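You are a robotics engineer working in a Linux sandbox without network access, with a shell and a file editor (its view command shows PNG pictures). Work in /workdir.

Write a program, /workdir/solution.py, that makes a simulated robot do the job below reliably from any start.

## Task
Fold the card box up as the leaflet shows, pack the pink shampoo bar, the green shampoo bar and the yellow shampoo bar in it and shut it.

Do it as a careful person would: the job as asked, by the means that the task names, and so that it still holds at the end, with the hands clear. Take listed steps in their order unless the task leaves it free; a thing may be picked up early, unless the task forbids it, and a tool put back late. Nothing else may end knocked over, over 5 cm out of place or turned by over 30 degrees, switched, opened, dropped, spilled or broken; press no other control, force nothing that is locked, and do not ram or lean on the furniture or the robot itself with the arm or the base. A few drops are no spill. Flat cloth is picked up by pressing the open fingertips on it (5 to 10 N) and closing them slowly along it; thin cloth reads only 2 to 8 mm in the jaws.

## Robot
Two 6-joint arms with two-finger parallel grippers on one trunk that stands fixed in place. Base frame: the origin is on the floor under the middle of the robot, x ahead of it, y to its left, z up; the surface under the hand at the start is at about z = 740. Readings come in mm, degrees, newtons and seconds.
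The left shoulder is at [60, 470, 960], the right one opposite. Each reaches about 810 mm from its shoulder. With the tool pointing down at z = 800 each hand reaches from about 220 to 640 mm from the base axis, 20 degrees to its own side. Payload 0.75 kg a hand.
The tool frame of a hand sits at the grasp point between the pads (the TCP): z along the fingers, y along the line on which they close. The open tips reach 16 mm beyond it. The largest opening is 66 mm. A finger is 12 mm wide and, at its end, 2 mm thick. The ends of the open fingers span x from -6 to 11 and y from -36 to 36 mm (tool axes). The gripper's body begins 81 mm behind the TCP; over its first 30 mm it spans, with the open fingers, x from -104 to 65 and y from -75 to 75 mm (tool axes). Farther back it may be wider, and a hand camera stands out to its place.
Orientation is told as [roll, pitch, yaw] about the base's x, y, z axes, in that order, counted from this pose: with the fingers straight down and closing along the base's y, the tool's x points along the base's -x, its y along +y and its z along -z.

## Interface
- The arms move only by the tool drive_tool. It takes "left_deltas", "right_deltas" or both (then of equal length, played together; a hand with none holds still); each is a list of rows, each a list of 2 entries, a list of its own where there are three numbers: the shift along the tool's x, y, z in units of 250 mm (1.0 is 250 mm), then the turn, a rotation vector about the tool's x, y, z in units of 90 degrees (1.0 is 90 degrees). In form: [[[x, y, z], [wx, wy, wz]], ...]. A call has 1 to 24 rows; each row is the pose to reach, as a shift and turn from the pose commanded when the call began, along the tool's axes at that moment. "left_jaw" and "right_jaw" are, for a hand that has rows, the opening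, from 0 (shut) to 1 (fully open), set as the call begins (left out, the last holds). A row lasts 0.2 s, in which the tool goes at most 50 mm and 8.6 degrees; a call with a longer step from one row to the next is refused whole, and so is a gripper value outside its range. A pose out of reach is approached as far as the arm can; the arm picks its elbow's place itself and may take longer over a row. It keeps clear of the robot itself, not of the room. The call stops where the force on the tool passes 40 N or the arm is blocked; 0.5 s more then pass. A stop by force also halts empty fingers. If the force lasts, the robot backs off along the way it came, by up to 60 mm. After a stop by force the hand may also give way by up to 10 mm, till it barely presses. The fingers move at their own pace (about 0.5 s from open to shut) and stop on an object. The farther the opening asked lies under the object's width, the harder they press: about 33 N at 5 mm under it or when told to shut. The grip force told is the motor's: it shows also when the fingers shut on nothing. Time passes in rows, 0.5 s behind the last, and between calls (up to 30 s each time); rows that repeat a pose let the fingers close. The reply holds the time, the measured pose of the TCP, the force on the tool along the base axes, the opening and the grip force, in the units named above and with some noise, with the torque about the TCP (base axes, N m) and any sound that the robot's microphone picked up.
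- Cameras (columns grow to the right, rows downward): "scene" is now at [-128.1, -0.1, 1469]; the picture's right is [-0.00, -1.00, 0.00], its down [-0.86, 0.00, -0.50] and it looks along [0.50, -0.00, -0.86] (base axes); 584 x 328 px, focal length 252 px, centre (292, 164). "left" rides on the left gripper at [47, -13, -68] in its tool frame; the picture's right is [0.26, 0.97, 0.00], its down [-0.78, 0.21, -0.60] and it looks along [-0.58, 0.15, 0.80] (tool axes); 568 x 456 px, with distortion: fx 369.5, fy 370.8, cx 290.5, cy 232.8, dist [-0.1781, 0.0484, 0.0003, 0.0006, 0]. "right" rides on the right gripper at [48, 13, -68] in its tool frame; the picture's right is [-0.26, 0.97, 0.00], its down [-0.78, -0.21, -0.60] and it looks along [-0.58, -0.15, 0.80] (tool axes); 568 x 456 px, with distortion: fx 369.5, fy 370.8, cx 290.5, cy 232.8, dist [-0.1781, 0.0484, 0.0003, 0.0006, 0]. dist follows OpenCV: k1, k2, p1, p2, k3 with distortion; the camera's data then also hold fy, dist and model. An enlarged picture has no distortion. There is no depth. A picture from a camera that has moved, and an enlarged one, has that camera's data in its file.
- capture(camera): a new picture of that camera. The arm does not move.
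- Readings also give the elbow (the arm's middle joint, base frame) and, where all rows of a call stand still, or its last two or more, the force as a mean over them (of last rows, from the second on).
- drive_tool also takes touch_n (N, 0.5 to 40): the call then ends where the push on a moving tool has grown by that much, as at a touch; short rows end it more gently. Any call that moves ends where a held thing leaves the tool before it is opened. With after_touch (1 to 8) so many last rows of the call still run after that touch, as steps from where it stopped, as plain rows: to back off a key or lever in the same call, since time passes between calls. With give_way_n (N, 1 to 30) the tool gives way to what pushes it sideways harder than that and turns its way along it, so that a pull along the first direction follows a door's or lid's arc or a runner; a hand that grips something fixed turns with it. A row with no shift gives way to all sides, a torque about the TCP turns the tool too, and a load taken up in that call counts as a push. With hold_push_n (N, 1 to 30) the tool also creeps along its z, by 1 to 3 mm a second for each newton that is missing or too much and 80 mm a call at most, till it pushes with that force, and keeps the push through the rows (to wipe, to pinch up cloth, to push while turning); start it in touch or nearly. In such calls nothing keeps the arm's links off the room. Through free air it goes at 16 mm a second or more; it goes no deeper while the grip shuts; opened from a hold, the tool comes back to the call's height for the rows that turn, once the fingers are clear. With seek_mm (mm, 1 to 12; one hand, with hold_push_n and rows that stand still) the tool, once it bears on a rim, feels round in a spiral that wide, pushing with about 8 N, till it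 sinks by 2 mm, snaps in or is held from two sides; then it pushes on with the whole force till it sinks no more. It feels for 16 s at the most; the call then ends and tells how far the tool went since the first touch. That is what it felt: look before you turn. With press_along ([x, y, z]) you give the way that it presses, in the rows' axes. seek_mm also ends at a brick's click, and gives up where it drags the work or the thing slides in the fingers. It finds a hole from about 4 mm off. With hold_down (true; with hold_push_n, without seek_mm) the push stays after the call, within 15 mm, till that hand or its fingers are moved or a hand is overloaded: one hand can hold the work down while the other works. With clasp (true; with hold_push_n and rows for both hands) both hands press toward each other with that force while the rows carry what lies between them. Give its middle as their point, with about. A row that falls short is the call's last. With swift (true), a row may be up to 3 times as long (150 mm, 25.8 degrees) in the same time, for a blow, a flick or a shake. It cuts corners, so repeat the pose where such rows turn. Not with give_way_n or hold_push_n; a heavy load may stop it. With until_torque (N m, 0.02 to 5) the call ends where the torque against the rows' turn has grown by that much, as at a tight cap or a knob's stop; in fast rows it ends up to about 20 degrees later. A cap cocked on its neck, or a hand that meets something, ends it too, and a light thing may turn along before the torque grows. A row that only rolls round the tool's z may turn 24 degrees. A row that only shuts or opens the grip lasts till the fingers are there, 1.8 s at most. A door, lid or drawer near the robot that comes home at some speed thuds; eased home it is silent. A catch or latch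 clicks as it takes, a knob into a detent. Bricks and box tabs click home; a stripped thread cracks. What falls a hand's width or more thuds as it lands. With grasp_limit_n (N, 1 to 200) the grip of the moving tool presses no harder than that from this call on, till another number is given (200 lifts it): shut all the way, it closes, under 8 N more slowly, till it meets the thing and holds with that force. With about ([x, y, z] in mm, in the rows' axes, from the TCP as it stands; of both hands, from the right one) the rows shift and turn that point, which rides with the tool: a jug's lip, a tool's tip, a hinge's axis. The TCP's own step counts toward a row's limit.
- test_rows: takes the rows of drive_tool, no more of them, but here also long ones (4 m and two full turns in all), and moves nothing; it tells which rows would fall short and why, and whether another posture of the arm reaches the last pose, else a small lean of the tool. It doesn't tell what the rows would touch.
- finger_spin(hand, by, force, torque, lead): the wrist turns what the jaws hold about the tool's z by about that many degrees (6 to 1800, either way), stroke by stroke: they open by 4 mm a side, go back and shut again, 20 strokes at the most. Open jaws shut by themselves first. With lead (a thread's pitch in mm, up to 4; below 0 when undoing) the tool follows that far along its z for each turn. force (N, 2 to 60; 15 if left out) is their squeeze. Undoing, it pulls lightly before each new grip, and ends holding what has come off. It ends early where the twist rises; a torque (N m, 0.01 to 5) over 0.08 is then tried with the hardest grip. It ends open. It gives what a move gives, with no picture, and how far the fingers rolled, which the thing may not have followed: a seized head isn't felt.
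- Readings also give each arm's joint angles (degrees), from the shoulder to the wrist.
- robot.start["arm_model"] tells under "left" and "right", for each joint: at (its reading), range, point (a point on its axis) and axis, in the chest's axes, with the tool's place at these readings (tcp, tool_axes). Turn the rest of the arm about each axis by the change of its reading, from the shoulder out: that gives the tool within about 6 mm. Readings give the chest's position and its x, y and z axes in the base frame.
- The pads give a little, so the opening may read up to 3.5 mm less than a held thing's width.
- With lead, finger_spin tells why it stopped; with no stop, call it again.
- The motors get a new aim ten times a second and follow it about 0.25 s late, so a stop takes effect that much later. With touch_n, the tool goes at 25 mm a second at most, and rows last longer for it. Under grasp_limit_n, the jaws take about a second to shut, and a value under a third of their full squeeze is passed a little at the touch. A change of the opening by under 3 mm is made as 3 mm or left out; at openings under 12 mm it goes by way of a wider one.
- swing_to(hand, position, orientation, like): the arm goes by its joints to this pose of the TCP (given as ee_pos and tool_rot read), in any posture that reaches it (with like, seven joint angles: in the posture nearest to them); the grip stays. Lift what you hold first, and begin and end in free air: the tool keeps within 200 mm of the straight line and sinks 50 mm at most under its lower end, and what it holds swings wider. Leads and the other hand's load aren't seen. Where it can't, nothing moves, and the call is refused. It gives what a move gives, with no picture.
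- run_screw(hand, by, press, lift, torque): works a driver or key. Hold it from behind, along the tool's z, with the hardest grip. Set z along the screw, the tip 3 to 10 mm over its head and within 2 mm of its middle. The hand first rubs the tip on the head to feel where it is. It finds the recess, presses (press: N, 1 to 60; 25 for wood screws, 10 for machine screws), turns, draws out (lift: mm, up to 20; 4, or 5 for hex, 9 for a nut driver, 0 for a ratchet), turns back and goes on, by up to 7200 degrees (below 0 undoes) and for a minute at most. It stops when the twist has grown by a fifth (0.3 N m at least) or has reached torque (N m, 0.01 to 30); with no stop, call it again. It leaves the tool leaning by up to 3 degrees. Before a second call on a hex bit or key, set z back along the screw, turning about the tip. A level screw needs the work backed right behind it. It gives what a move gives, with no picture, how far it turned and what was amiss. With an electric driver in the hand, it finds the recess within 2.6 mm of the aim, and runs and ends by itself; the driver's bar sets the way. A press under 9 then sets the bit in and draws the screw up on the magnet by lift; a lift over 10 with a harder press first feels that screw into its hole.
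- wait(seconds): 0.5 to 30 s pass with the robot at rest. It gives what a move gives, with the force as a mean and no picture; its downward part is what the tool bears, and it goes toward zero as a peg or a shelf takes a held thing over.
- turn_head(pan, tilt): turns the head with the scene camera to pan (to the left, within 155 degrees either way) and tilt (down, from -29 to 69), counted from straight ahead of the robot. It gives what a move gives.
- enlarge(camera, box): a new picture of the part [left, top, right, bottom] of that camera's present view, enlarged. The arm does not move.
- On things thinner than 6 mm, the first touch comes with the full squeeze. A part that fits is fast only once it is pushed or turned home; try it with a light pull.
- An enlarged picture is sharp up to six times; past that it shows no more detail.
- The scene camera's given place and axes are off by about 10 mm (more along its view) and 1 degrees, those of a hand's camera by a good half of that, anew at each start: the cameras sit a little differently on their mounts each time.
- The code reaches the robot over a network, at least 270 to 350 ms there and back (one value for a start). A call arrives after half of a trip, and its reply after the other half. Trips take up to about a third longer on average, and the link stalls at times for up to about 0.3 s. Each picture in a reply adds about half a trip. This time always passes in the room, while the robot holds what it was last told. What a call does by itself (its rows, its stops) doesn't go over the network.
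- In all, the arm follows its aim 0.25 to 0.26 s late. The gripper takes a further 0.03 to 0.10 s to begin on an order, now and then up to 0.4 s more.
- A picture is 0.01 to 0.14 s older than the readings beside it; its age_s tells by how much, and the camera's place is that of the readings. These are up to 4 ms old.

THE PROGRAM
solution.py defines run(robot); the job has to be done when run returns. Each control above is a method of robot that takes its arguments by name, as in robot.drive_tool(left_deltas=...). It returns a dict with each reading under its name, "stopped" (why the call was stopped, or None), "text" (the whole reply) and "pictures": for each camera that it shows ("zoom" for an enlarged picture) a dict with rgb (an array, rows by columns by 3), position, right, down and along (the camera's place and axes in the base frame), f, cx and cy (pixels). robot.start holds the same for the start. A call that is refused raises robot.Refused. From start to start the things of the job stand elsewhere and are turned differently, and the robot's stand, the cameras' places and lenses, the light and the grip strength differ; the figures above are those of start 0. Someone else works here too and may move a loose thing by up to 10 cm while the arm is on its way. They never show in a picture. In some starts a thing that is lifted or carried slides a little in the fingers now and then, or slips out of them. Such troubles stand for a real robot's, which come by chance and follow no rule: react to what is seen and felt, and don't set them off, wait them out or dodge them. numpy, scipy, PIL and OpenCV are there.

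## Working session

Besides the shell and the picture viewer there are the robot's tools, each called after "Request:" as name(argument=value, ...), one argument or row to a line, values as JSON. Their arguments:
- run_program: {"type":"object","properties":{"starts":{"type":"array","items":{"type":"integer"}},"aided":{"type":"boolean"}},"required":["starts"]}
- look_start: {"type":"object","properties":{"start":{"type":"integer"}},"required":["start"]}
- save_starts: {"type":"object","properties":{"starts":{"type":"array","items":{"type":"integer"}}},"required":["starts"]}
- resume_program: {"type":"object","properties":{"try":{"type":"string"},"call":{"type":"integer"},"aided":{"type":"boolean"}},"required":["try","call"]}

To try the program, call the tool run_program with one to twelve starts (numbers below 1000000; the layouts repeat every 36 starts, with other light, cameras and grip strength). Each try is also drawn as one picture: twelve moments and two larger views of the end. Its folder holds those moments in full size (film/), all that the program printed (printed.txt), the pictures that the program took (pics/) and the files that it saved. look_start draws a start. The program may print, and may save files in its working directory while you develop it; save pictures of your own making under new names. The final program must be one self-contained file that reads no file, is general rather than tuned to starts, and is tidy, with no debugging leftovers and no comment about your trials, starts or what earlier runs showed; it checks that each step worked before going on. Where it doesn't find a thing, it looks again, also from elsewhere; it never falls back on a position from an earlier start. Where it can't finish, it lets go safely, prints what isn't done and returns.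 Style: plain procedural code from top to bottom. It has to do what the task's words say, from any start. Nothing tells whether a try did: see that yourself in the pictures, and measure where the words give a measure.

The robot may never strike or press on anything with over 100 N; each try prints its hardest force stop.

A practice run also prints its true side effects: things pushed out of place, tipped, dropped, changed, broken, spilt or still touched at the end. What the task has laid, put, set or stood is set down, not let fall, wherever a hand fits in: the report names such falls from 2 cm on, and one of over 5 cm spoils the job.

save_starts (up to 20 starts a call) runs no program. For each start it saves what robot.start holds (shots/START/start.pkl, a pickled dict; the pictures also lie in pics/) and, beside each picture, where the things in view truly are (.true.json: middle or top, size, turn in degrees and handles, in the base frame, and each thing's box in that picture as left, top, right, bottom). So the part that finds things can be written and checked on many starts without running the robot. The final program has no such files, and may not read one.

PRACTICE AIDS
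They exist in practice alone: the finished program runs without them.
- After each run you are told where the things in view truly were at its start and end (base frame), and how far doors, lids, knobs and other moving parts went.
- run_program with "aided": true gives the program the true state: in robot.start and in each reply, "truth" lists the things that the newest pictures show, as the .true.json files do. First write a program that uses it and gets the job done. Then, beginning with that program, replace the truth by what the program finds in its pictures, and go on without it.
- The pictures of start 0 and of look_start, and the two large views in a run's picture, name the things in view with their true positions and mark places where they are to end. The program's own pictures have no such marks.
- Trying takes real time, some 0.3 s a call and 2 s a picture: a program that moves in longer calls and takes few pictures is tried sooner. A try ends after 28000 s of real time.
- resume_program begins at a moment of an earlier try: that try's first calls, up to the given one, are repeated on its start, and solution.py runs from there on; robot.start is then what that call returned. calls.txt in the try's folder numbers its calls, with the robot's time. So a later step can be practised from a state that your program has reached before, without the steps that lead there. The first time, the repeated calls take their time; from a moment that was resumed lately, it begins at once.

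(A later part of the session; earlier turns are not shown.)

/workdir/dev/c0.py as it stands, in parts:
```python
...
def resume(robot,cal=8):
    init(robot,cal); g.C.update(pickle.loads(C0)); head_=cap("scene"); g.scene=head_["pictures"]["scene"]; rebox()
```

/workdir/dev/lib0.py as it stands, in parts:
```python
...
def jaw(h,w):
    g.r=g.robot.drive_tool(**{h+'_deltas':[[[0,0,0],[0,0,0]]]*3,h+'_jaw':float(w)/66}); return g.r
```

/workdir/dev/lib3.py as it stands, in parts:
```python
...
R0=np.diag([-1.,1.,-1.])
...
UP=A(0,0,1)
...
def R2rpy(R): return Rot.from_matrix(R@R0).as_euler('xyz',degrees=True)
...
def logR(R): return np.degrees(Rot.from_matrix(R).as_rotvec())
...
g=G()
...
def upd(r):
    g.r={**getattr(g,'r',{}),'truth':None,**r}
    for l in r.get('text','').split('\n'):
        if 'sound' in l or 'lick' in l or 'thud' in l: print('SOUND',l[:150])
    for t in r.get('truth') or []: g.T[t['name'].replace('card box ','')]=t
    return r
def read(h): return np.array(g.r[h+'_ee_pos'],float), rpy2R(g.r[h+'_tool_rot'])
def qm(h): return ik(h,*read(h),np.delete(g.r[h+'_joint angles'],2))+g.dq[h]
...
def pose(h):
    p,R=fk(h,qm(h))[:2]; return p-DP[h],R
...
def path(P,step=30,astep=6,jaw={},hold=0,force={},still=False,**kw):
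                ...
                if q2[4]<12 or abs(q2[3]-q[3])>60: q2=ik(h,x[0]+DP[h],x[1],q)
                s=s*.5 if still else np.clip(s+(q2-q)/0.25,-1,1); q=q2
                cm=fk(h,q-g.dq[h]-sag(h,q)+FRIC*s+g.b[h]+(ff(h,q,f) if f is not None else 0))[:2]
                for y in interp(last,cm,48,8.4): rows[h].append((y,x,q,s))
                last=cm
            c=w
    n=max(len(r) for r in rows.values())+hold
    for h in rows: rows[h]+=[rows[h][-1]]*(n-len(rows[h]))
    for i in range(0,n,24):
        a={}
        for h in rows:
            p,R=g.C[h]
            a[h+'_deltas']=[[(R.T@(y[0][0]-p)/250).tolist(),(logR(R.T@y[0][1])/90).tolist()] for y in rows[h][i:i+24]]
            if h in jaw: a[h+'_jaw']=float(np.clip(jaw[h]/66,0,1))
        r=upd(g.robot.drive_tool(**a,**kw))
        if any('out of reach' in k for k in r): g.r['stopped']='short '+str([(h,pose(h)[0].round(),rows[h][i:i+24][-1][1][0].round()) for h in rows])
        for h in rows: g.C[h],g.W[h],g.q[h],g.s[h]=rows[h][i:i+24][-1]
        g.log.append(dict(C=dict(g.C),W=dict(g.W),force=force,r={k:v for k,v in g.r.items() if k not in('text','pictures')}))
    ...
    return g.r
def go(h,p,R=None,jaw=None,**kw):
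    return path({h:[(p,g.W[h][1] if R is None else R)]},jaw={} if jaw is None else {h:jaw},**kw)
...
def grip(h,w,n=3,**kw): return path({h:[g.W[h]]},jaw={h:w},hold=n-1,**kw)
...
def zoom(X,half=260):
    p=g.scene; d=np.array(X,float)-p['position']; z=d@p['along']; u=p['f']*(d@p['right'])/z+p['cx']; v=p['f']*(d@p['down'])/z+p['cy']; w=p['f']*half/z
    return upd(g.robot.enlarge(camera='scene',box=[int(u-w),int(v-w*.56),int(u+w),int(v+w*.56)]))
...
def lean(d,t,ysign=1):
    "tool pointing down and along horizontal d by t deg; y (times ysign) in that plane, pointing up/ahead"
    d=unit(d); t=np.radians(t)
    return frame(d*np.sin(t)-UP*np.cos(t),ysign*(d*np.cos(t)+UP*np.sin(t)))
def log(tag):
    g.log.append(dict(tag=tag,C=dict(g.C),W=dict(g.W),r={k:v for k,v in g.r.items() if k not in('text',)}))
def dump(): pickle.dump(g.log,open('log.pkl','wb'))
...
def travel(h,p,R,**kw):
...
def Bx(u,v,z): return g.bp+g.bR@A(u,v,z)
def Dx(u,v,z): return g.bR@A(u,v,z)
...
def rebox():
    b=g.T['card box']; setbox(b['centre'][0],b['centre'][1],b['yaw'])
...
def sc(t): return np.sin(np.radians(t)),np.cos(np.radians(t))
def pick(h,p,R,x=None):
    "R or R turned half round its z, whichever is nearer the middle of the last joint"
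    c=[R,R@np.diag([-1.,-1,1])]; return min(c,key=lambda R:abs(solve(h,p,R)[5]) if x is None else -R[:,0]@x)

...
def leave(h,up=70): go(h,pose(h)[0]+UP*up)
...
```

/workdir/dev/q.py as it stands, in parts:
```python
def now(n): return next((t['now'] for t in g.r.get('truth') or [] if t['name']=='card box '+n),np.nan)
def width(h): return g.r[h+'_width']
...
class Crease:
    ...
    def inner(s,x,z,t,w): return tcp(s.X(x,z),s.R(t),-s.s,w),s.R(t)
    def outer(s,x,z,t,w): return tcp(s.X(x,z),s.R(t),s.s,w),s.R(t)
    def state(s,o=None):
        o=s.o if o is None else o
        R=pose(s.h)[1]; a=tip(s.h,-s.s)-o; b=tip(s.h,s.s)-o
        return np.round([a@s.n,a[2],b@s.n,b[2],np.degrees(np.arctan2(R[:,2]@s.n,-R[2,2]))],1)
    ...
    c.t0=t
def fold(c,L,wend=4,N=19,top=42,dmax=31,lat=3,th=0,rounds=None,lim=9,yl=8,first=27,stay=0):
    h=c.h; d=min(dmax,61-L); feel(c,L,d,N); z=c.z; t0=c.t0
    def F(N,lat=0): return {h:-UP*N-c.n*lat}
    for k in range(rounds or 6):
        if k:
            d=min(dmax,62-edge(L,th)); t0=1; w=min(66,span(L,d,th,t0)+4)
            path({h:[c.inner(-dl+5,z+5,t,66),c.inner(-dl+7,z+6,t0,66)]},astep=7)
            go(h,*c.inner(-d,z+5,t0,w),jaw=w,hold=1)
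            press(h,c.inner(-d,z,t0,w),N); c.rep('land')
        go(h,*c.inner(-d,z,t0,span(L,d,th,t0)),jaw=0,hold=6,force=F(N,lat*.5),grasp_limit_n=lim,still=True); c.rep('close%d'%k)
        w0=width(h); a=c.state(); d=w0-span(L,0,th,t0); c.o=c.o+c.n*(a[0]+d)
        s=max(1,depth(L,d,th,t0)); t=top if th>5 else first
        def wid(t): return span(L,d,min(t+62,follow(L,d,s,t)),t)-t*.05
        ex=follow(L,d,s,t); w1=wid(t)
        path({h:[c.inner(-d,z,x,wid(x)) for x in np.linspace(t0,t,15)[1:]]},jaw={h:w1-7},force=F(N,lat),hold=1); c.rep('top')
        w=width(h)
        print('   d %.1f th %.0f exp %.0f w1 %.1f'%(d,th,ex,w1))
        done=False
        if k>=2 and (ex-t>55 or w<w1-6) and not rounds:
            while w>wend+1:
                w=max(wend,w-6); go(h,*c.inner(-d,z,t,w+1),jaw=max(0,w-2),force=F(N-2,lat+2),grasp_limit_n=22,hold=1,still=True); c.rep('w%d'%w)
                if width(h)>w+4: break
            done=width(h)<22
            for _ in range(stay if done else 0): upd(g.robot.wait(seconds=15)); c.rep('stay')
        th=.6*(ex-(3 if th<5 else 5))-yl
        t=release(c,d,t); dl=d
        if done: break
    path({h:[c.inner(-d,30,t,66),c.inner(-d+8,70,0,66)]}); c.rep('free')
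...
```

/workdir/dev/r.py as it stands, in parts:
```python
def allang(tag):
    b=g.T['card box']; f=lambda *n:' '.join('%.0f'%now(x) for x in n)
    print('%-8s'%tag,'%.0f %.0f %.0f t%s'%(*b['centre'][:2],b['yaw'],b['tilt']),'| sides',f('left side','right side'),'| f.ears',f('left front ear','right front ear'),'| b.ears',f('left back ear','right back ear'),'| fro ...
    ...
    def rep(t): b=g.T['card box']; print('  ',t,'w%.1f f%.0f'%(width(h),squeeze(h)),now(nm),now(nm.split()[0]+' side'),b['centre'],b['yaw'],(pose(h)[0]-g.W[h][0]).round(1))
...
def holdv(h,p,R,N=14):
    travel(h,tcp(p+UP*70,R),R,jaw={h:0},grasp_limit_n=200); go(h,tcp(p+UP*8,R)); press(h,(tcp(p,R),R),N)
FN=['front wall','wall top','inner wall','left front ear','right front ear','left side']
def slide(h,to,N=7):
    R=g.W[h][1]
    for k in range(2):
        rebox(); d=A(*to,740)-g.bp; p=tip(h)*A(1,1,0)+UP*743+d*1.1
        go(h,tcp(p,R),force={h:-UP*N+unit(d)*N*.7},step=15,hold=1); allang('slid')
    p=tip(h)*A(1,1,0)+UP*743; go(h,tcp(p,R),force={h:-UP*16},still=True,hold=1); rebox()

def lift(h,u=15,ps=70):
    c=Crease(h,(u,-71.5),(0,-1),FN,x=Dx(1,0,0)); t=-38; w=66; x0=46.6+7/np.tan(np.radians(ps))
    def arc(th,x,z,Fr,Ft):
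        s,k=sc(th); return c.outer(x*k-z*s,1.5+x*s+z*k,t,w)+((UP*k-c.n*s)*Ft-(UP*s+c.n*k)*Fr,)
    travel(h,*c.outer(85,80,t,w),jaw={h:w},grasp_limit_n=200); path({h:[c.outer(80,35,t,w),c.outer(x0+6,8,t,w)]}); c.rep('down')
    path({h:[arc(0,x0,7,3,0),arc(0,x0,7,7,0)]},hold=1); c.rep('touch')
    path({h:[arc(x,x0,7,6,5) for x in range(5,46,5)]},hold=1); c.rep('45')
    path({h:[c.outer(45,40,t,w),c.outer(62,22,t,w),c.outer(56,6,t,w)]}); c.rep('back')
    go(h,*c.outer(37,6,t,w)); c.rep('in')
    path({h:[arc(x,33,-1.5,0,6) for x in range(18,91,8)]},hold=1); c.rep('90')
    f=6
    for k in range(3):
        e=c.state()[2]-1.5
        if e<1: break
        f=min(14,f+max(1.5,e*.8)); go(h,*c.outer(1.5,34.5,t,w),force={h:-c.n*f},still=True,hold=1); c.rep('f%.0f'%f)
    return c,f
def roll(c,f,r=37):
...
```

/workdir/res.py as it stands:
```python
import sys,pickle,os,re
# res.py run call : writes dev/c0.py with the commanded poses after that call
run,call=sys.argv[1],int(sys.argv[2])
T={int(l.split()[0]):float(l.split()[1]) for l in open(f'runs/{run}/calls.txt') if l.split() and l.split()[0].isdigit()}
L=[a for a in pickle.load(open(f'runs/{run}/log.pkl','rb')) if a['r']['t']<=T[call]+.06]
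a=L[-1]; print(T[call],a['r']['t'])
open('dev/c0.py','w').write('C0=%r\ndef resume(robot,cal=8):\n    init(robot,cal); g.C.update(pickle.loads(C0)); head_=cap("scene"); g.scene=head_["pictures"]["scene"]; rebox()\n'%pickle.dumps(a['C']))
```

Request:
resume_program(
  try="053_start8",
  call=84,
  aided=true,
)

```text
start 8: the program ran to its end; ended at 508 s after 126 calls; force stops 0; side effects: none; picture: runs/058_start8/film.png
truly, at the start (base frame, mm): card box middle [400.0, 9.0, 741.0], turned 172.0 degrees; shampoo bar middle [300.0, 353.0, 759.0], turned -102.0 degrees; card box inside top [400.0, 7.0, 743.0], turned 172.0 degrees; shampoo bar middle [386.0, 325.0, 759.0], turned -116.0 degrees; shampoo bar middle [471.0, 297.0, 759.0], turned -105.0 degrees; card box right side middle [282.0, 26.0, 741.0], turned to 0.0 degrees (shut 90.0, open 0.0); card box right back ear middle [269.0, -66.0, 741.0], turned to 0.0 degrees (shut 90.0, open 0.0); card box right front ear middle [297.0, 122.0, 741.0], turned to -0.0 degrees (shut 90.0, open 0.0); drying board middle [386.0, 325.0, 744.0], turned -108.0 degrees; card box back wall middle [387.0, -84.0, 741.0], turned to -0.0 degrees (shut 90.0, open 0.0); card box front wall middle [414.0, 102.0, 741.0], turned to -0.0 degrees (shut 90.0, open 0.0); card box right lid wing middle [265.0, -159.0, 741.0], turned to 0.0 degrees (shut 90.0, open 0.0); card box wall top middle [418.0, 128.0, 741.0], turned to -0.0 degrees (shut 90.0, open 0.0); card box inner wall middle [422.0, 153.0, 741.0], turned to 0.0 degrees (shut 90.0, open 0.0); card box lid middle [374.0, -172.0, 741.0], turned to 0.0 degrees (shut 90.0, open 0.0); card box left side middle [518.0, -8.0, 741.0], turned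 to 0.0 degrees (shut 90.0, open 0.0)
truly, at the end (base frame, mm): card box middle [352.0, -93.0, 741.0], turned 174.0 degrees; shampoo bar middle [300.0, 353.0, 759.0], turned -102.0 degrees; card box inside top [352.0, -95.0, 743.0], turned 174.0 degrees; shampoo bar middle [386.0, 325.0, 759.0], turned -116.0 degrees; shampoo bar middle [471.0, 297.0, 759.0], turned -105.0 degrees; card box left back ear middle [418.0, -173.0, 765.0], turned to 78.2 degrees (shut 90.0, open 0.0); card box back wall middle [343.0, -187.0, 742.0], turned to 0.1 degrees (shut 90.0, open 0.0); card box right back ear middle [274.0, -156.0, 765.0], turned to 85.8 degrees (shut 90.0, open 0.0); card box left side middle [450.0, -103.0, 764.0], turned to 86.7 degrees (shut 90.0, open 0.0); card box right side middle [255.0, -84.0, 764.0], turned to 86.8 degrees (shut 90.0, open 0.0); card box left front ear middle [428.0, -30.0, 766.0], turned to 86.5 degrees (shut 90.0, open 0.0); card box right front ear middle [290.0, -18.0, 766.0], turned to 88.0 degrees (shut 90.0, open 0.0); card box front wall middle [361.0, 1.0, 742.0], turned to 0.1 degrees (shut 90.0, open 0.0); card box lid middle [335.0, -276.0, 742.0], turned to -0.2 degrees (shut 90.0, open 0.0); card box wall top middle [364.0, 26.0, 743.0], turned to 28.1 degrees (shut 90.0, open 0.0); card box left lid wing middle [443.0, -289.0, 742.0], turned to 0.1 degrees (shut 90.0, open 0.0)
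truly, parts that move: card box right side turns from 90 (shut) to 0 (open) degrees: 0 at the start, 0 to 89.9 on the way, 86.8 at the end; card box right back ear turns from 90 (shut) to 0 (open) degrees: 0 at the start, -8.7 to 150.7 on the way, 85.8 at the end; card box right front ear turns from 90 (shut) to 0 (open) degrees: -0 at the start, -8.4 to 152.3 on the way, 88 at the end; card box back wall turns from 90 (shut) to 0 (open) degrees: -0 at the start, -0.6 to 0.3 on the way, 0.1 at the end; card box front wall turns from 90 (shut) to 0 (open) degrees: -0 at the start, -2.5 to 0.4 on the way, 0.1 at the end; card box right lid wing turns from 90 (shut) to 0 (open) degrees: 0 at the start, 0 to 0 on the way, 0 at the end; card box wall top turns from 90 (shut) to 0 (open) degrees: -0 at the start, -0.2 to 67.1 on the way, 28.1 at the end; card box inner wall turns from 90 (shut) to 0 (open) degrees: 0 at the start, -2.8 to 14.6 on the way, -1.5 at the end
b.ears 78 86 | front -0 36 0 | lid 0 nan nan nan nan
slid     345 -84 175 t0 | sides 87 87 | f.ears 86 88 | b.ears 78 86 | front 0 34 nan | lid 0 -0 nan 0 nan
slid     350 -89 175 t0 | sides 87 87 | f.ears 86 88 | b.ears 78 86 | front 0 34 nan | lid 0 -0 nan 0 nan
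held     350 -89 175 t0 | sides 87 87 | f.ears 86 88 | b.ears 78 86 | front 0 34 nan | lid 0 -0 nan 0 nan
down   w65.8 f0 [ 12.6  51.8  64.4  11.2 -38.1] F6 350 -89 175  [-0.1, 19.0, -2.8, 86.5, 88.1, 86.8]
touch  w66.0 f0 [ -7.4  53.7  44.1  12.3 -38.8] F3 350 -89 175  [-0.0, 28.0, -1.6, 86.5, 88.1, 86.8]
45     w66.0 f0 [-30.8  93.5  20.6  52.  -38.9] F-5 350 -89 175  [-0.0, 28.0, -1.5, 86.5, 88.1, 86.8]
back   w65.8 f0 [  2.3  49.8  53.9   9.1 -38.3] F6 350 -89 175  [-0.1, 22.6, -1.7, 86.5, 88.1, 86.7]
in     w66.0 f0 [-17.1  46.8  34.9   6.1 -38.1] F2 350 -89 175  [-0.0, 28.0, -1.6, 86.5, 88.1, 86.7]
90     w66.0 f0 [-60.5  80.   -9.   38.8 -38.7] F2 350 -89 175  [-0.0, 28.0, -1.6, 86.5, 88.1, 86.7]
ps60   w46.9 f0 [-39.9  68.6  -7.3  34.9 -45.9] F-2 350 -89 175  [-0.0, 28.0, -1.5, 86.5, 88.1, 86.7]
ps80   w43.9 f0 [-44.4  54.6  -6.9  31.9 -31.2] F2 350 -89 175  [-0.0, 28.0, -1.5, 86.5, 88.1, 86.7]
ps95   w40.9 f0 [-40.9  40.1  -2.6  25.9 -20.2] F2 350 -89 175  [-0.0, 28.0, -1.5, 86.5, 88.1, 86.7]
ps110  w37.9 f0 [-36.4  29.    0.8  21.8 -11.1] F0 350 -89 175  [-0.0, 28.0, -1.5, 86.5, 88.1, 86.7]
ps125  w34.0 f0 [-32.1  21.2   1.9  20.1  -1.9] F2 350 -89 175  [-0.0, 28.0, -1.5, 86.5, 88.1, 86.7]
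ps140  w28.9 f0 [-22.6  18.4   6.2  20.5   4.2] F8 350 -89 175  [-0.0, 28.0, -1.5, 86.5, 88.1, 86.7]
ps155  w22.9 f0 [-18.1  20.9   4.7  23.3   5.9] F10 351 -90 175  [0.1, 28.1, -1.5, 86.5, 88.1, 86.7]
ps170  w15.0 f0 [-12.2  22.9   2.7  24.8   7.2] F14 352 -91 175  [0.1, 28.1, -1.5, 86.5, 88.1, 86.7]
ps180  w10.0 f0 [-7.9 25.3  2.  26.9  8.7] F16 353 -92 174  [0.1, 28.1, -1.5, 86.5, 88.1, 86.7]
shut   w0.0 f26 [-2.8 26.5 -2.8 26.5  9.1] F15 353 -92 174  [0.1, 28.1, -1.5, 86.5, 88.1, 86.7]
[] []
open   w22.1 f0 [-16.5  14.5   5.5  16.9   6.1] F-4 353 -92 174  [0.1, 28.1, -1.5, 86.5, 88.0, 86.7]
open   w49.9 f0 [-33.4  18.5  16.2  23.7   6. ] F8 354 -92 174  [0.1, 28.1, -1.5, 86.5, 88.0, 86.7]
free   w49.9 f0 [-34.7  88.3  14.4  79.5 -10.1] F-2 354 -92 174  [0.1, 28.1, -1.5, 86.5, 88.0, 86.7]
rolled   354 -92 174 t0 | sides 87 87 | f.ears 86 88 | b.ears 78 86 | front 0 28 -2 | lid 0 -0 nan nan nan
free     352 -93 174 t0 | sides 87 87 | f.ears 86 88 | b.ears 78 86 | front 0 28 nan | lid 0 -0 nan 0 nan
```

```bash
cd /workdir && head -42 runs/058_start8/printed.txt | cut -c1-150; sed -n 1,200p runs/058_start8/calls.txt | awk '{print $1,$2,$3}' | sed -n 118,150p | tr '\n' ';'
```

```text
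held     392 -196 169 t0 | sides 87 87 | f.ears -10 -8 | b.ears -10 nan | front -0 -0 0 | lid 0 -0 nan 0 nan
   top w1.8 f33 152.7 88.8 [393.0, -196.0, 742.0] 169.0 [-0.1 -3.4 -0.1]
   free w19.8 f0 79.2 87.2 [393.0, -196.0, 742.0] 169.0 [ 2.   0.1 -0.1]
ear      393 -196 169 t0 | sides 87 nan | f.ears -10 -8 | b.ears 79 -9 | front 0 -0 0 | lid -0 0 nan 0 nan
   top w1.8 f33 151.0 88.7 [394.0, -197.0, 743.0] 169.0 [-1.  -1.6 -0.3]
   stay w1.8 f33 151.1 88.5 [395.0, -197.0, 743.0] 170.0 [ 0.3 -1.5  0.4]
   free w19.8 f0 86.6 87.5 [396.0, -197.0, 742.0] 170.0 [1.  1.2 1. ]
ear      396 -197 170 t0 | sides 88 87 | f.ears 87 -8 | b.ears 79 -9 | front -1 1 0 | lid 0 0 nan nan nan
   top w1.8 f33 150.5 89.8 [398.0, -198.0, 743.0] 170.0 [ 1.  -2.2 -1.7]
   stay w1.8 f33 150.7 89.9 [398.0, -198.0, 743.0] 170.0 [ 0.9 -2.  -1.7]
   free w19.8 f0 86.8 87.1 [398.0, -198.0, 742.0] 170.0 [ 0.9 -0.3  0.8]
ear      398 -198 170 t0 | sides nan 87 | f.ears 87 -8 | b.ears 79 87 | front 0 -0 0 | lid -0 0 nan nan 0
   top w1.9 f32 151.7 89.7 [398.0, -197.0, 742.0] 170.0 [-0.9 -1.3 -0.1]
   stay w1.8 f33 152.3 89.5 [398.0, -197.0, 742.0] 170.0 [-1.3 -1.6 -0.1]
   free w19.8 f0 88.2 87.3 [398.0, -197.0, 742.0] 170.0 [2.7 0.5 1.3]
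ear      398 -197 170 t0 | sides 87 87 | f.ears 87 88 | b.ears 79 87 | front 0 -0 0 | lid -0 0 nan nan nan
inner  w65.5 f0 [-15.3   3.9  50.2   6.2   2.1] F22 397 -196 170  [0.1, 0.5, -0.1]
outer  w65.2 f0 [-14.4   6.2  50.7   1.4  -4.2] F23 397 -196 170  [0.1, 0.5, -0.0]
both   w65.7 f0 [-15.3   4.1  50.3   2.3  -1.6] F17 397 -196 170  [0.1, 0.5, -0.1]
close0 w61.5 f9 [-15.3   3.9  46.2   2.2  -1.6] F18 397 -196 170  [0.1, 0.8, -0.1]
top    w57.6 f6 [-17.8   4.   32.1  32.7  29.9] F19 397 -196 170  [14.6, 27.6, -0.1]
   d 16.4 th 0 exp 44 w1 56.0
open   w65.1 f0 [-18.9   4.1  37.5  36.6  29.9] F10 397 -197 170  [-1.3, 8.2, -0.1]
land   w65.8 f0 [-20.2   3.9  45.6   4.7   0.7] F21 396 -198 170  [-1.3, 7.8, -0.1]
close1 w65.2 f8 [-20.3   3.9  44.9   4.9   0.9] F22 396 -198 170  [-1.1, 8.0, -0.1]
top    w55.6 f6 [-21.9   4.1  19.3  41.4  42.2] F20 396 -198 171  [13.7, 47.8, -0.1]
   d 22.5 th 16 exp 78 w1 50.1
open   w64.6 f0 [-22.6   3.9  25.3  47.2  42.2] F10 396 -198 171  [-0.8, 19.6, -0.1]
land   w65.7 f0 [-25.2   4.   40.5   4.8   0.7] F19 396 -199 170  [-0.7, 19.6, -0.1]
close2 w64.2 f10 [-25.5   4.   38.7   4.7   0.6] F20 396 -199 171  [-0.7, 19.6, -0.1]
top    w51.3 f6 [-30.    3.9   7.8  38.6  42.5] F24 397 -199 171  [12.5, 66.2, -0.1]
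   d 28.8 th 36 exp 119 w1 38.7
w45    w46.5 f10 [-26.    6.7   8.1  38.3  42.8] F20 397 -199 171  [12.4, 66.2, -0.3]
w39    w39.4 f6 [-23.2   7.4   5.8  34.   42.5] F20 394 -213 171  [9.3, 55.0, -0.3]
w33    w37.6 f19 [-22.3   8.8   5.4  34.3  42.6] F21 394 -213 171  [11.1, 53.8, -0.3]
open   w64.6 f0 [-29.1   4.   18.8  47.3  42.1] F11 394 -215 170  [-0.2, 33.6, -0.1]
land   w55.2 f0 [-31.3   3.9  23.9   4.9   1. ] F19 394 -215 170  [-0.2, 28.2, -0.2]
close3 w46.8 f9 [-31.2   4.   15.6   4.3   0.4] F20 394 -215 170  [-0.2, 28.4, -0.2]
top    w40.4 f7 [-26.    4.2   4.   31.3  42.2] F23 394 -215 171  [9.6, 65.2, -0.2]
   d 26.7 th 61 exp 132 w1 37.0
w34    w37.4 f17 [-24.6   5.7   3.   30.9  42.3] F23 393 -216 170  [11.6, 63.2, -0.3]
w28    w36.4 f17 [-24.    6.2   2.9  30.8  42.4] F24 393 -217 170  [12.6, 62.7, -0.3]
118 335.1 s;119 336.5 s;120 337.8 s;121 339.4 s;122 342.4 s;123 343.9 s;124 345.3 s;125 347.5 s;126 349.2 s;127 350.6 s;128 352.9 s;129 357.2 s;130 358.2 s;131 359.8 s;132 361.8 s;133 363.1 s;134 365.4 s;135 367.6 s;136 371.5 s;137 373.1 s;138 374.1 s;139 376.3 s;140 377.5 s;141 379.8 s;142 382.1 s;143 385.9 s;144 387.2 s;145 388.9 s;146 390.1 s;147 391.7 s;148 392.8 s;149 394.4 s;150 396.6 s;
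```

```bash
cd /workdir
grep -n "" runs/058_start8/calls.txt | sed -n 105,122p | cut -c1-110
cat >> dev/r.py <<'E'
def hook(h,u=25,top=128):
    c=Crease(h,(u,-118),(0,-1),FN,x=Dx(1,0,0)); t=-42; w=26
    def arc(th,r=36): s,k=sc(th); return c.outer(r*k+1.5*s,1.5+r*s-1.5*k,t,w)+((UP*k-c.n*s)*6,)
    travel(h,*c.outer(60,70,t,w),jaw={h:w},grasp_limit_n=200); go(h,*c.outer(60,4,t,w)); c.rep('down')
    go(h,*c.outer(36,4,t,w)); c.rep('in')
    path({h:[arc(x) for x in np.linspace(12,top,13)]},hold=1); c.rep('up')
    upd(g.robot.wait(seconds=3)); c.rep('stay')
    path({h:[c.outer(-10,45,t,w),c.outer(20,55,t,w),c.outer(60,70,t,w)]}); c.rep('free')
E
python3 - <<'E'
s=open('/workdir/dev/q.py').read()
s=s.replace("""        w=width(h)
        print(""","""        if set: upd(g.robot.wait(seconds=set))
        w=width(h)
        print(""").replace("first=27,stay=0)","first=27,stay=0,set=0)")
open('/workdir/dev/q.py','w').write(s)
E
cat > dev/e26.py <<'E'
def run(robot):
    resume(robot); h='right'
    try:
        rebox(); fold(Crease(h,(0,-120),(0,-1),['inner wall','wall top','front wall']),45,rounds=1,first=30,set=3); allang('R1')
        rebox(); R=lean(Dx(0,-1,0),38); R=pick(h,Bx(0,-90,20),R)
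        holdv(h,Bx(-15,-94,3),R,15); rebox(); hook('left'); allang('hook')
        leave(h,50); R=lean(Dx(0,-1,0),30); R=pick(h,Bx(0,25,20),R)
        holdv(h,Bx(-15,40,3),R,8); slide(h,(350,-95)); allang('held')
        c,f=lift('left',ps=now('wall top')); roll(c,f); allang('rolled')
        travel('left',[330,200,950],R0); leave(h,90); allang('free'); zoom(Bx(0,0,0),180)
    finally: dump()
E
```

```text
105:105 291.9 s drive_tool
106:106 293.2 s drive_tool
107:107 295.1 s drive_tool
108:108 300.5 s drive_tool
109:109 304.4 s wait
110:110 307.8 s drive_tool
111:111 309.2 s drive_tool
112:112 310.5 s drive_tool
113:113 314.2 s drive_tool
114:114 315.4 s drive_tool
115:115 317.3 s drive_tool
116:116 322.8 s drive_tool
117:117 331.6 s wait
118:118 335.1 s drive_tool
119:119 336.5 s drive_tool
120:120 337.8 s drive_tool
121:121 339.4 s drive_tool
122:122 342.4 s drive_tool
```

```bash
cd /workdir && python3 res.py 058_start8 122 && cat dev/lib3.py dev/q.py dev/r.py dev/c0.py dev/e26.py > solution.py && python3 -c "import solution"
```

```text
342.4 342.4
```

Request:
resume_program(
  try="058_start8",
  call=122,
  aided=true,
)

```text
start 8: the program crashed; ended at 424 s after 41 calls; force stops 0; side effects: bar box is still touched; bar box front is still touched; bar box inner is still touched; picture: runs/059_start8/film.png
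truly, at the start (base frame, mm): card box middle [400.0, 9.0, 741.0], turned 172.0 degrees; shampoo bar middle [300.0, 353.0, 759.0], turned -102.0 degrees; card box inside top [400.0, 7.0, 743.0], turned 172.0 degrees; shampoo bar middle [386.0, 325.0, 759.0], turned -116.0 degrees; shampoo bar middle [471.0, 297.0, 759.0], turned -105.0 degrees; card box right side middle [282.0, 26.0, 741.0], turned to 0.0 degrees (shut 90.0, open 0.0); card box right back ear middle [269.0, -66.0, 741.0], turned to 0.0 degrees (shut 90.0, open 0.0); card box right front ear middle [297.0, 122.0, 741.0], turned to -0.0 degrees (shut 90.0, open 0.0); drying board middle [386.0, 325.0, 744.0], turned -108.0 degrees; card box back wall middle [387.0, -84.0, 741.0], turned to -0.0 degrees (shut 90.0, open 0.0); card box front wall middle [414.0, 102.0, 741.0], turned to -0.0 degrees (shut 90.0, open 0.0); card box right lid wing middle [265.0, -159.0, 741.0], turned to 0.0 degrees (shut 90.0, open 0.0); card box wall top middle [418.0, 128.0, 741.0], turned to -0.0 degrees (shut 90.0, open 0.0); card box inner wall middle [422.0, 153.0, 741.0], turned to 0.0 degrees (shut 90.0, open 0.0); card box lid middle [374.0, -172.0, 741.0], turned to 0.0 degrees (shut 90.0, open 0.0); card box left side middle [518.0, -8.0, 741.0], turned to 0.0 degrees (shut 90.0, open 0.0)
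truly, at the end (base frame, mm): card box middle [351.0, -94.0, 741.0], turned 175.0 degrees; shampoo bar middle [300.0, 353.0, 759.0], turned -102.0 degrees; card box inside top [351.0, -95.0, 743.0], turned 175.0 degrees; card box wall top middle [357.0, -25.0, 786.0], turned to 97.8 degrees (shut 90.0, open 0.0); card box inner wall middle [355.0, -43.0, 769.0], turned to 43.3 degrees (shut 90.0, open 0.0); card box front wall middle [357.0, -22.0, 764.0], turned to 89.0 degrees (shut 90.0, open 0.0); card box right front ear middle [289.0, -20.0, 764.0], turned to 90.1 degrees (shut 90.0, open 0.0); card box back wall middle [343.0, -188.0, 742.0], turned to 0.1 degrees (shut 90.0, open 0.0); card box left back ear middle [416.0, -173.0, 764.0], turned to 78.6 degrees (shut 90.0, open 0.0); card box right back ear middle [274.0, -157.0, 764.0], turned to 86.3 degrees (shut 90.0, open 0.0); card box left front ear middle [424.0, -32.0, 764.0], turned to 90.2 degrees (shut 90.0, open 0.0); card box left side middle [447.0, -102.0, 764.0], turned to 90.4 degrees (shut 90.0, open 0.0); card box right side middle [255.0, -85.0, 764.0], turned to 90.4 degrees (shut 90.0, open 0.0); card box lid middle [335.0, -276.0, 742.0], turned to -0.1 degrees (shut 90.0, open 0.0); card box left lid wing middle [443.0, -289.0, 742.0], turned to 0.1 degrees (shut 90.0, open 0.0); card box right lid wing middle [226.0, -270.0, 742.0], turned to 0.0 degrees (shut 90.0, open 0.0)
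truly, parts that move: card box right side turns from 90 (shut) to 0 (open) degrees: 0 at the start, 0 to 90.4 on the way, 90.4 at the end; card box right back ear turns from 90 (shut) to 0 (open) degrees: 0 at the start, -8.7 to 150.7 on the way, 86.3 at the end; card box right front ear turns from 90 (shut) to 0 (open) degrees: -0 at the start, -8.4 to 152.3 on the way, 90.1 at the end; card box back wall turns from 90 (shut) to 0 (open) degrees: -0 at the start, -0.6 to 0.3 on the way, 0.1 at the end; card box front wall turns from 90 (shut) to 0 (open) degrees: -0 at the start, -2.5 to 90.7 on the way, 89 at the end; card box right lid wing turns from 90 (shut) to 0 (open) degrees: 0 at the start, 0 to 0 on the way, 0 at the end; card box wall top turns from 90 (shut) to 0 (open) degrees: -0 at the start, -0.2 to 120.5 on the way, 97.8 at the end; card box inner wall turns from 90 (shut) to 0 (open) degrees: 0 at the start, -1.4 to 43.4 on the way, 43.3 at the end
  w26.2 f0 [-42.4  48.5 -22.9  30.9 -42. ] F6 395 -198 171  [-0.0, 120.5, 8.6, 86.6, 88.2, 87.3]
free   w25.9 f0 [ 41.7  85.7  60.9  68.3 -42.1] F-3 395 -198 171  [0.0, 68.2, 1.5, 86.6, 88.2, 87.3]
hook     395 -198 171 t0 | sides 87 87 | f.ears 87 88 | b.ears 79 87 | front 0 68 2 | lid -0 -0 nan nan nan
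slid     350 -88 175 t0 | sides 87 87 | f.ears 87 88 | b.ears 79 86 | front 0 66 1 | lid 0 -0 nan nan nan
slid     349 -91 175 t0 | sides 87 87 | f.ears 87 88 | b.ears 79 86 | front 0 66 1 | lid 0 -0 nan nan nan
held     349 -91 175 t0 | sides 87 87 | f.ears 87 88 | b.ears 79 86 | front 0 66 1 | lid 0 -0 nan nan nan
down   w66.0 f0 [  2.8  48.9  55.    8.5 -37.8] F4 349 -91 175  [0.2, 66.4, 1.1, 86.6, 88.2, 86.8]
touch  w66.0 f0 [ -4.3  50.6  47.6   9.8 -38.2] F3 349 -91 175  [-0.0, 79.3, 1.1, 86.6, 88.2, 86.8]
45     w66.0 f0 [-29.8  86.7  21.9  45.7 -38.4] F-4 349 -91 175  [7.3, 110.4, 5.2, 86.6, 88.2, 86.8]
back   w66.0 f0 [  3.7  46.5  55.7   5.9 -38. ] F3 349 -91 175  [-0.0, 68.2, 1.5, 86.5, 88.2, 86.8]
in     w66.0 f0 [ -5.7  42.6  46.9   2.7 -37.2] F5 349 -91 175  [-0.1, 69.1, 1.4, 86.5, 88.2, 86.8]
90     w66.0 f0 [-52.1  80.3  -0.7  39.  -38.7] F4 350 -92 175  [90.7, 66.5, 1.4, 93.8, 93.2, 86.8]
ps60   w47.2 f1 [-34.7  69.9  -1.9  36.  -46. ] F0 351 -94 175  [90.6, 66.5, 1.4, 94.2, 93.7, 86.6]
ps80   w44.4 f1 [-38.5  56.7  -0.6  33.7 -31.3] F4 351 -94 175  [89.0, 75.6, 1.9, 92.3, 91.8, 87.5]
ps95   w41.5 f0 [-39.1  44.   -0.3  29.3 -20.7] F4 351 -94 175  [88.2, 93.7, 4.4, 91.6, 91.0, 89.5]
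ps110  w38.4 f0 [-38.   36.2  -0.4  28.5 -11.7] F8 351 -94 175  [88.0, 97.9, 13.4, 90.9, 90.5, 90.2]
ps125  w34.5 f0 [-35.3  30.4  -0.8  28.7  -2.8] F7 351 -94 175  [88.3, 98.2, 24.9, 90.8, 90.4, 90.3]
STOP stopped in row 3 (left hand): the held thing left the tool; the commanded pose is now the measured one
Traceback (most recent call last):
  File "solution.py", line 370, in run
    c,f=lift('left',ps=now('wall top')); roll(c,f); allang('rolled')
                                         ~~~~^^^^^
  File "solution.py", line 346, in roll
    p,w=P(ps,zo,fx,fz); path({h:[p]},jaw={h:w},hold=1,astep=4); c.rep('ps%d'%ps)
                        ~~~~^^^^^^^^^^^^^^^^^^^^^^^^^^^^^^^^^^
  File "solution.py", line 101, in path
    raise Stop
<run_path>.Stop
```

```bash
cd /workdir
cat runs/059_start8/calls.txt | sed -n 123,170p | awk '{print $1,$2,$4}' | tr '\n' ';'; head -16 runs/059_start8/printed.txt | cut -c1-140
python3 - <<'E'
s=open('/workdir/dev/lib3.py').read()
old=s[s.index("    for i in range(0,n,24):\n        a={}"):s.index("def go(h,p,R=None")]
new='''    i=0
    while i<n:
        a={}
        for h in rows:
            p,R=g.C[h]
            a[h+'_deltas']=[[(R.T@(y[0][0]-p)/250).tolist(),(logR(R.T@y[0][1])/90).tolist()] for y in rows[h][i:i+24]]
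            if h in jaw: a[h+'_jaw']=float(np.clip(jaw[h]/66,0,1))
        r=upd(g.robot.drive_tool(**a,**kw))
        if any('out of reach' in k for k in r): g.r['stopped']='short '+str([(h,pose(h)[0].round(),rows[h][i:i+24][-1][1][0].round()) for h in rows])
        j=min(n,i+24); why=g.r['stopped']
        if why and 'left the tool' in why:
            j=i+int(why.split('row ')[1].split()[0]); print('RESYNC',why[:60],[(pose(h)[0]-rows[h][j-1][1][0]).round(1) for h in rows]); why=None
            for h in rows:
                p,R=rows[h][j-1][0]; upd(g.robot.swing_to(hand=h,position=p.tolist(),orientation=R2rpy(R).tolist())); print('  ->',(pose(h)[0]-rows[h][j-1][1][0]).round(1),g.r['stopped'])
        for h in rows: g.C[h],g.W[h],g.q[h],g.s[h]=rows[h][j-1]
        g.log.append(dict(C=dict(g.C),W=dict(g.W),force=force,r={k:v for k,v in g.r.items() if k not in('text','pictures')}))
        if why:
            print('STOP',why)
            for h in rows: g.C[h]=read(h); g.W[h]=pose(h); g.q[h]=qm(h); g.s[h]=np.zeros(6)
            raise Stop
        i=j
    return g.r
'''
open('/workdir/dev/lib3.py','w').write(s.replace(old,new))
s=open('/workdir/dev/r.py').read()
old=s[s.index("def lift("):s.index("    f=6\n    for k in range(3):\n        e=c.state()[2]-1.5")]
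new='''def lift(h,u=15,ps=68):
    c=Crease(h,(u,-71.5),(0,-1),FN,x=Dx(1,0,0)); t=-38; w=66
    def H(th,el,r=24): s,k=sc(th); a,b=sc(el); return c.inner(45.1*k+r*b,1.5+45.1*s+r*a,el-90,0)
    travel(h,*H(0,ps,85),jaw={h:34},grasp_limit_n=200); go(h,*H(0,ps)); grip(h,0,4); c.rep('pinch')
    path({h:[H(x,ps+(90-ps)*x/36)+(UP*4,) for x in np.linspace(0,36,7)[1:]]},hold=15); c.rep('lifted')
    path({h:[H(20,ps+15)]}); grip(h,66,3); c.rep('open')
    def arc(th,x,z,Fr,Ft):
        s,k=sc(th); return c.outer(x*k-z*s,1.5+x*s+z*k,t,w)+((UP*k-c.n*s)*Ft-(UP*s+c.n*k)*Fr,)
    path({h:[c.outer(70,25,-20,w),c.outer(56,5,t,w),c.outer(36,5,t,w)]}); c.rep('in')
    path({h:[arc(x,33,-1.5,0,6) for x in range(18,91,8)]},hold=1); c.rep('90')
'''
open('/workdir/dev/r.py','w').write(s.replace(old,new))
E
cat > dev/e27.py <<'E'
def run(robot):
    resume(robot); h='right'
    try:
        c,f=lift('left',ps=67); roll(c,f); allang('rolled')
        travel('left',[330,200,950],R0); leave(h,90); allang('free'); zoom(Bx(0,0,0),180)
    finally: dump()
E
```

```text
123 342.8 capture;124 344.4 drive_tool;125 345.8 drive_tool;126 348.0 drive_tool;127 349.7 drive_tool;128 351.1 drive_tool;129 353.4 drive_tool;130 357.8 drive_tool;131 361.6 wait;132 363.1 drive_tool;133 364.6 drive_tool;134 367.0 drive_tool;135 369.5 drive_tool;136 370.9 drive_tool;137 373.2 drive_tool;138 375.8 drive_tool;139 377.2 drive_tool;140 378.2 drive_tool;141 381.9 drive_tool;142 385.8 wait;143 387.6 drive_tool;144 389.0 drive_tool;145 391.1 drive_tool;146 392.5 drive_tool;147 394.7 drive_tool;148 397.6 drive_tool;149 398.9 drive_tool;150 400.2 drive_tool;151 401.6 drive_tool;152 403.4 drive_tool;153 404.8 drive_tool;154 407.6 drive_tool;155 409.0 drive_tool;156 410.1 drive_tool;157 413.1 drive_tool;158 414.6 drive_tool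;159 416.5 drive_tool;160 418.1 drive_tool;161 419.8 drive_tool;162 421.4 drive_tool;163 423.5 drive_tool;inner  w65.4 f0 [-15.7   4.   49.7   6.4   2.1] F21 397 -196 170  [0.1, 0.5, -0.1]
outer  w65.4 f0 [-14.9   6.1  50.4   1.4  -4.1] F24 397 -196 170  [0.1, 0.5, -0.0]
both   w65.7 f0 [-15.5   4.1  50.2   2.1  -1.8] F16 397 -196 170  [0.1, 0.5, -0.1]
close0 w61.9 f6 [-15.5   4.2  46.4   2.2  -1.8] F18 397 -196 170  [0.1, 0.8, -0.1]
top    w57.9 f7 [-18.4   3.8  31.7  32.7  29.9] F19 397 -196 170  [14.6, 28.1, -0.1]
   d 16.8 th 0 exp 44 w1 56.3
open   w65.2 f0 [-19.6   4.   36.9  36.5  29.9] F8 396 -197 170  [-1.4, 10.7, -0.0]
free   w66.0 f0 [-10.2  71.3  55.8  71.7   0.4] F1 395 -198 171  [-1.4, 10.7, -0.0]
R1       395 -198 171 t0 | sides 87 87 | f.ears 87 88 | b.ears 79 87 | front -0 11 -1 | lid 0 nan nan nan nan
down   w25.9 f0 [ 41.9  22.   61.1   4.7 -42. ] F4 395 -198 171  [-0.1, 10.7, -1.3, 86.6, 88.2, 87.3]
in     w26.2 f1 [ 22.2  20.5  41.7   3.  -42. ] F4 395 -198 171  [-0.1, 11.3, -0.3, 86.6, 88.2, 87.3]
up     w25.9 f0 [-42.   48.5 -22.8  31.1 -42. ] F7 395 -198 171  [0.0, 119.3, 9.9, 86.6, 88.2, 87.3]
stay   w26.2 f0 [-42.4  48.5 -22.9  30.9 -42. ] F6 395 -198 171  [-0.0, 120.5, 8.6, 86.6, 88.2, 87.3]
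free   w25.9 f0 [ 41.7  85.7  60.9  68.3 -42.1] F-3 395 -198 171  [0.0, 68.2, 1.5, 86.6, 88.2, 87.3]
hook     395 -198 171 t0 | sides 87 87 | f.ears 87 88 | b.ears 79 87 | front 0 68 2 | lid -0 -0 nan nan nan
slid     350 -88 175 t0 | sides 87 87 | f.ears 87 88 | b.ears 79 86 | front 0 66 1 | lid 0 -0 nan nan nan
```

```bash
cd /workdir && python3 res.py 059_start8 150 && cat dev/lib3.py dev/q.py dev/r.py dev/c0.py dev/e27.py > solution.py && python3 -c "import solution"
```

```text
400.2 400.2
```

Request:
resume_program(
  try="059_start8",
  call=150,
  aided=true,
)

```text
start 8: the program crashed; ended at 430 s after 16 calls; force stops 0; side effects: bar box is still touched; bar box front is still touched; bar box inner is still touched; picture: runs/060_start8/film.png
truly, at the start (base frame, mm): card box middle [400.0, 9.0, 741.0], turned 172.0 degrees; shampoo bar middle [300.0, 353.0, 759.0], turned -102.0 degrees; card box inside top [400.0, 7.0, 743.0], turned 172.0 degrees; shampoo bar middle [386.0, 325.0, 759.0], turned -116.0 degrees; shampoo bar middle [471.0, 297.0, 759.0], turned -105.0 degrees; card box right side middle [282.0, 26.0, 741.0], turned to 0.0 degrees (shut 90.0, open 0.0); card box right back ear middle [269.0, -66.0, 741.0], turned to 0.0 degrees (shut 90.0, open 0.0); card box right front ear middle [297.0, 122.0, 741.0], turned to -0.0 degrees (shut 90.0, open 0.0); drying board middle [386.0, 325.0, 744.0], turned -108.0 degrees; card box back wall middle [387.0, -84.0, 741.0], turned to -0.0 degrees (shut 90.0, open 0.0); card box front wall middle [414.0, 102.0, 741.0], turned to -0.0 degrees (shut 90.0, open 0.0); card box right lid wing middle [265.0, -159.0, 741.0], turned to 0.0 degrees (shut 90.0, open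 0.0); card box wall top middle [418.0, 128.0, 741.0], turned to -0.0 degrees (shut 90.0, open 0.0); card box inner wall middle [422.0, 153.0, 741.0], turned to 0.0 degrees (shut 90.0, open 0.0); card box lid middle [374.0, -172.0, 741.0], turned to 0.0 degrees (shut 90.0, open 0.0); card box left side middle [518.0, -8.0, 741.0], turned to 0.0 degrees (shut 90.0, open 0.0)
truly, at the end (base frame, mm): card box middle [350.0, -93.0, 741.0], turned 175.0 degrees; shampoo bar middle [300.0, 353.0, 759.0], turned -102.0 degrees; card box inside top [350.0, -94.0, 743.0], turned 175.0 degrees; card box wall top middle [356.0, -25.0, 786.0], turned to 97.9 degrees (shut 90.0, open 0.0); card box inner wall middle [354.0, -44.0, 769.0], turned to 38.5 degrees (shut 90.0, open 0.0); card box front wall middle [356.0, -22.0, 764.0], turned to 90.4 degrees (shut 90.0, open 0.0); card box back wall middle [342.0, -187.0, 742.0], turned to 0.1 degrees (shut 90.0, open 0.0); card box left back ear middle [415.0, -171.0, 764.0], turned to 78.6 degrees (shut 90.0, open 0.0); card box right back ear middle [274.0, -157.0, 764.0], turned to 86.3 degrees (shut 90.0, open 0.0); card box left front ear middle [423.0, -31.0, 764.0], turned to 90.9 degrees (shut 90.0, open 0.0); card box left side middle [446.0, -101.0, 764.0], turned to 90.6 degrees (shut 90.0, open 0.0); card box right side middle [254.0, -85.0, 764.0], turned to 90.6 degrees (shut 90.0, open 0.0); card box lid middle [335.0, -275.0, 742.0], turned to -0.1 degrees (shut 90.0, open 0.0); card box left lid wing middle [444.0, -287.0, 742.0], turned to 0.1 degrees (shut 90.0, open 0.0); card box right lid wing middle [226.0, -269.0, 742.0], turned to 0.0 degrees (shut 90.0, open 0.0); card box lid flap middle [328.0, -360.0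, 742.0], turned to 0.0 degrees (shut 90.0, open 0.0)
truly, parts that move: card box right side turns from 90 (shut) to 0 (open) degrees: 0 at the start, 0 to 90.6 on the way, 90.6 at the end; card box right back ear turns from 90 (shut) to 0 (open) degrees: 0 at the start, 0 to 86.7 on the way, 86.3 at the end; card box right front ear turns from 90 (shut) to 0 (open) degrees: -0 at the start, -0 to 93.8 on the way, 91 at the end; card box back wall turns from 90 (shut) to 0 (open) degrees: -0 at the start, -0.2 to 2.3 on the way, 0.1 at the end; card box front wall turns from 90 (shut) to 0 (open) degrees: -0 at the start, -0.1 to 90.7 on the way, 90.4 at the end; card box right lid wing turns from 90 (shut) to 0 (open) degrees: 0 at the start, 0 to 0 on the way, 0 at the end; card box wall top turns from 90 (shut) to 0 (open) degrees: -0 at the start, -0.1 to 120.5 on the way, 97.9 at the end; card box inner wall turns from 90 (shut) to 0 (open) degrees: 0 at the start, -1.4 to 38.6 on the way, 38.5 at the end
pinch  w1.8 f33 [ 52.6  23.1  54.2  22.4 -23. ] F3 349 -91 175  [0.1, 66.9, 0.5, 86.6, 88.2, 86.8]
lifted w1.8 f33 [36.2 54.  38.  54.   0.2] F-3 349 -91 175 2 [30.9, 57.6, -0.6, 86.5, 88.2, 86.8]
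open   w66.0 f0 [12.8 44.8 78.1 35.4 -8.2] F-5 349 -91 175  [13.3, 62.2, -0.1, 86.5, 88.2, 86.8]
in     w66.0 f0 [-13.9  43.8  38.3   3.5 -37.6] F3 349 -91 175  [13.5, 62.2, -0.1, 86.5, 88.2, 86.8]
90     w66.0 f0 [-51.2  75.7   0.7  35.  -38.1] F2 349 -91 175  [90.3, 62.2, -0.1, 92.7, 92.1, 86.7]
ps60   w47.2 f1 [-34.2  66.8  -1.2  33.  -45.7] F-2 350 -93 175  [90.4, 63.9, 0.9, 93.4, 92.8, 86.5]
ps80   w44.5 f0 [-39.4  55.   -1.3  31.9 -31.2] F4 350 -93 175  [90.5, 76.6, 2.0, 94.4, 93.8, 87.7]
ps95   w41.5 f0 [-39.8  43.4  -0.9  28.8 -20.6] F4 350 -93 175  [90.2, 92.6, 4.3, 93.8, 93.2, 89.7]
ps110  w37.4 f0 [-37.8  35.6  -1.2  28.1 -11.7] F6 350 -93 175  [90.7, 98.5, 11.6, 93.2, 92.8, 90.5]
ps125  w33.4 f0 [-35.1  30.8  -1.7  29.2  -2.7] F7 350 -93 175  [90.6, 98.9, 22.4, 92.3, 92.2, 90.6]
RESYNC stopped in row 3 (left hand): the held thing left the tool;  [array([-2.8, -2.4,  0.4])]
Traceback (most recent call last):
  File "solution.py", line 372, in run
    c,f=lift('left',ps=67); roll(c,f); allang('rolled')
                            ~~~~^^^^^
  File "solution.py", line 353, in roll
    p,w=P(ps,zo,fx,fz); path({h:[p]},jaw={h:w},hold=1,astep=4); c.rep('ps%d'%ps)
                        ~~~~^^^^^^^^^^^^^^^^^^^^^^^^^^^^^^^^^^
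  File "solution.py", line 101, in path
    p,R=rows[h][j-1][0]; upd(g.robot.swing_to(hand=h,position=p.tolist(),orientation=R2rpy(R).tolist())); print('  ->',(pose(h)[0]-rows[h][j-1][1][0]).round(1),g.r['stopped'])
                             ~~~~~~~~~~~~~~~~^^^^^^^^^^^^^^^^^^^^^^^^^^^^^^^^^^^^^^^^^^^^^^^^^^^^^^^^^^
Refused: it found no way there; nothing moved
```

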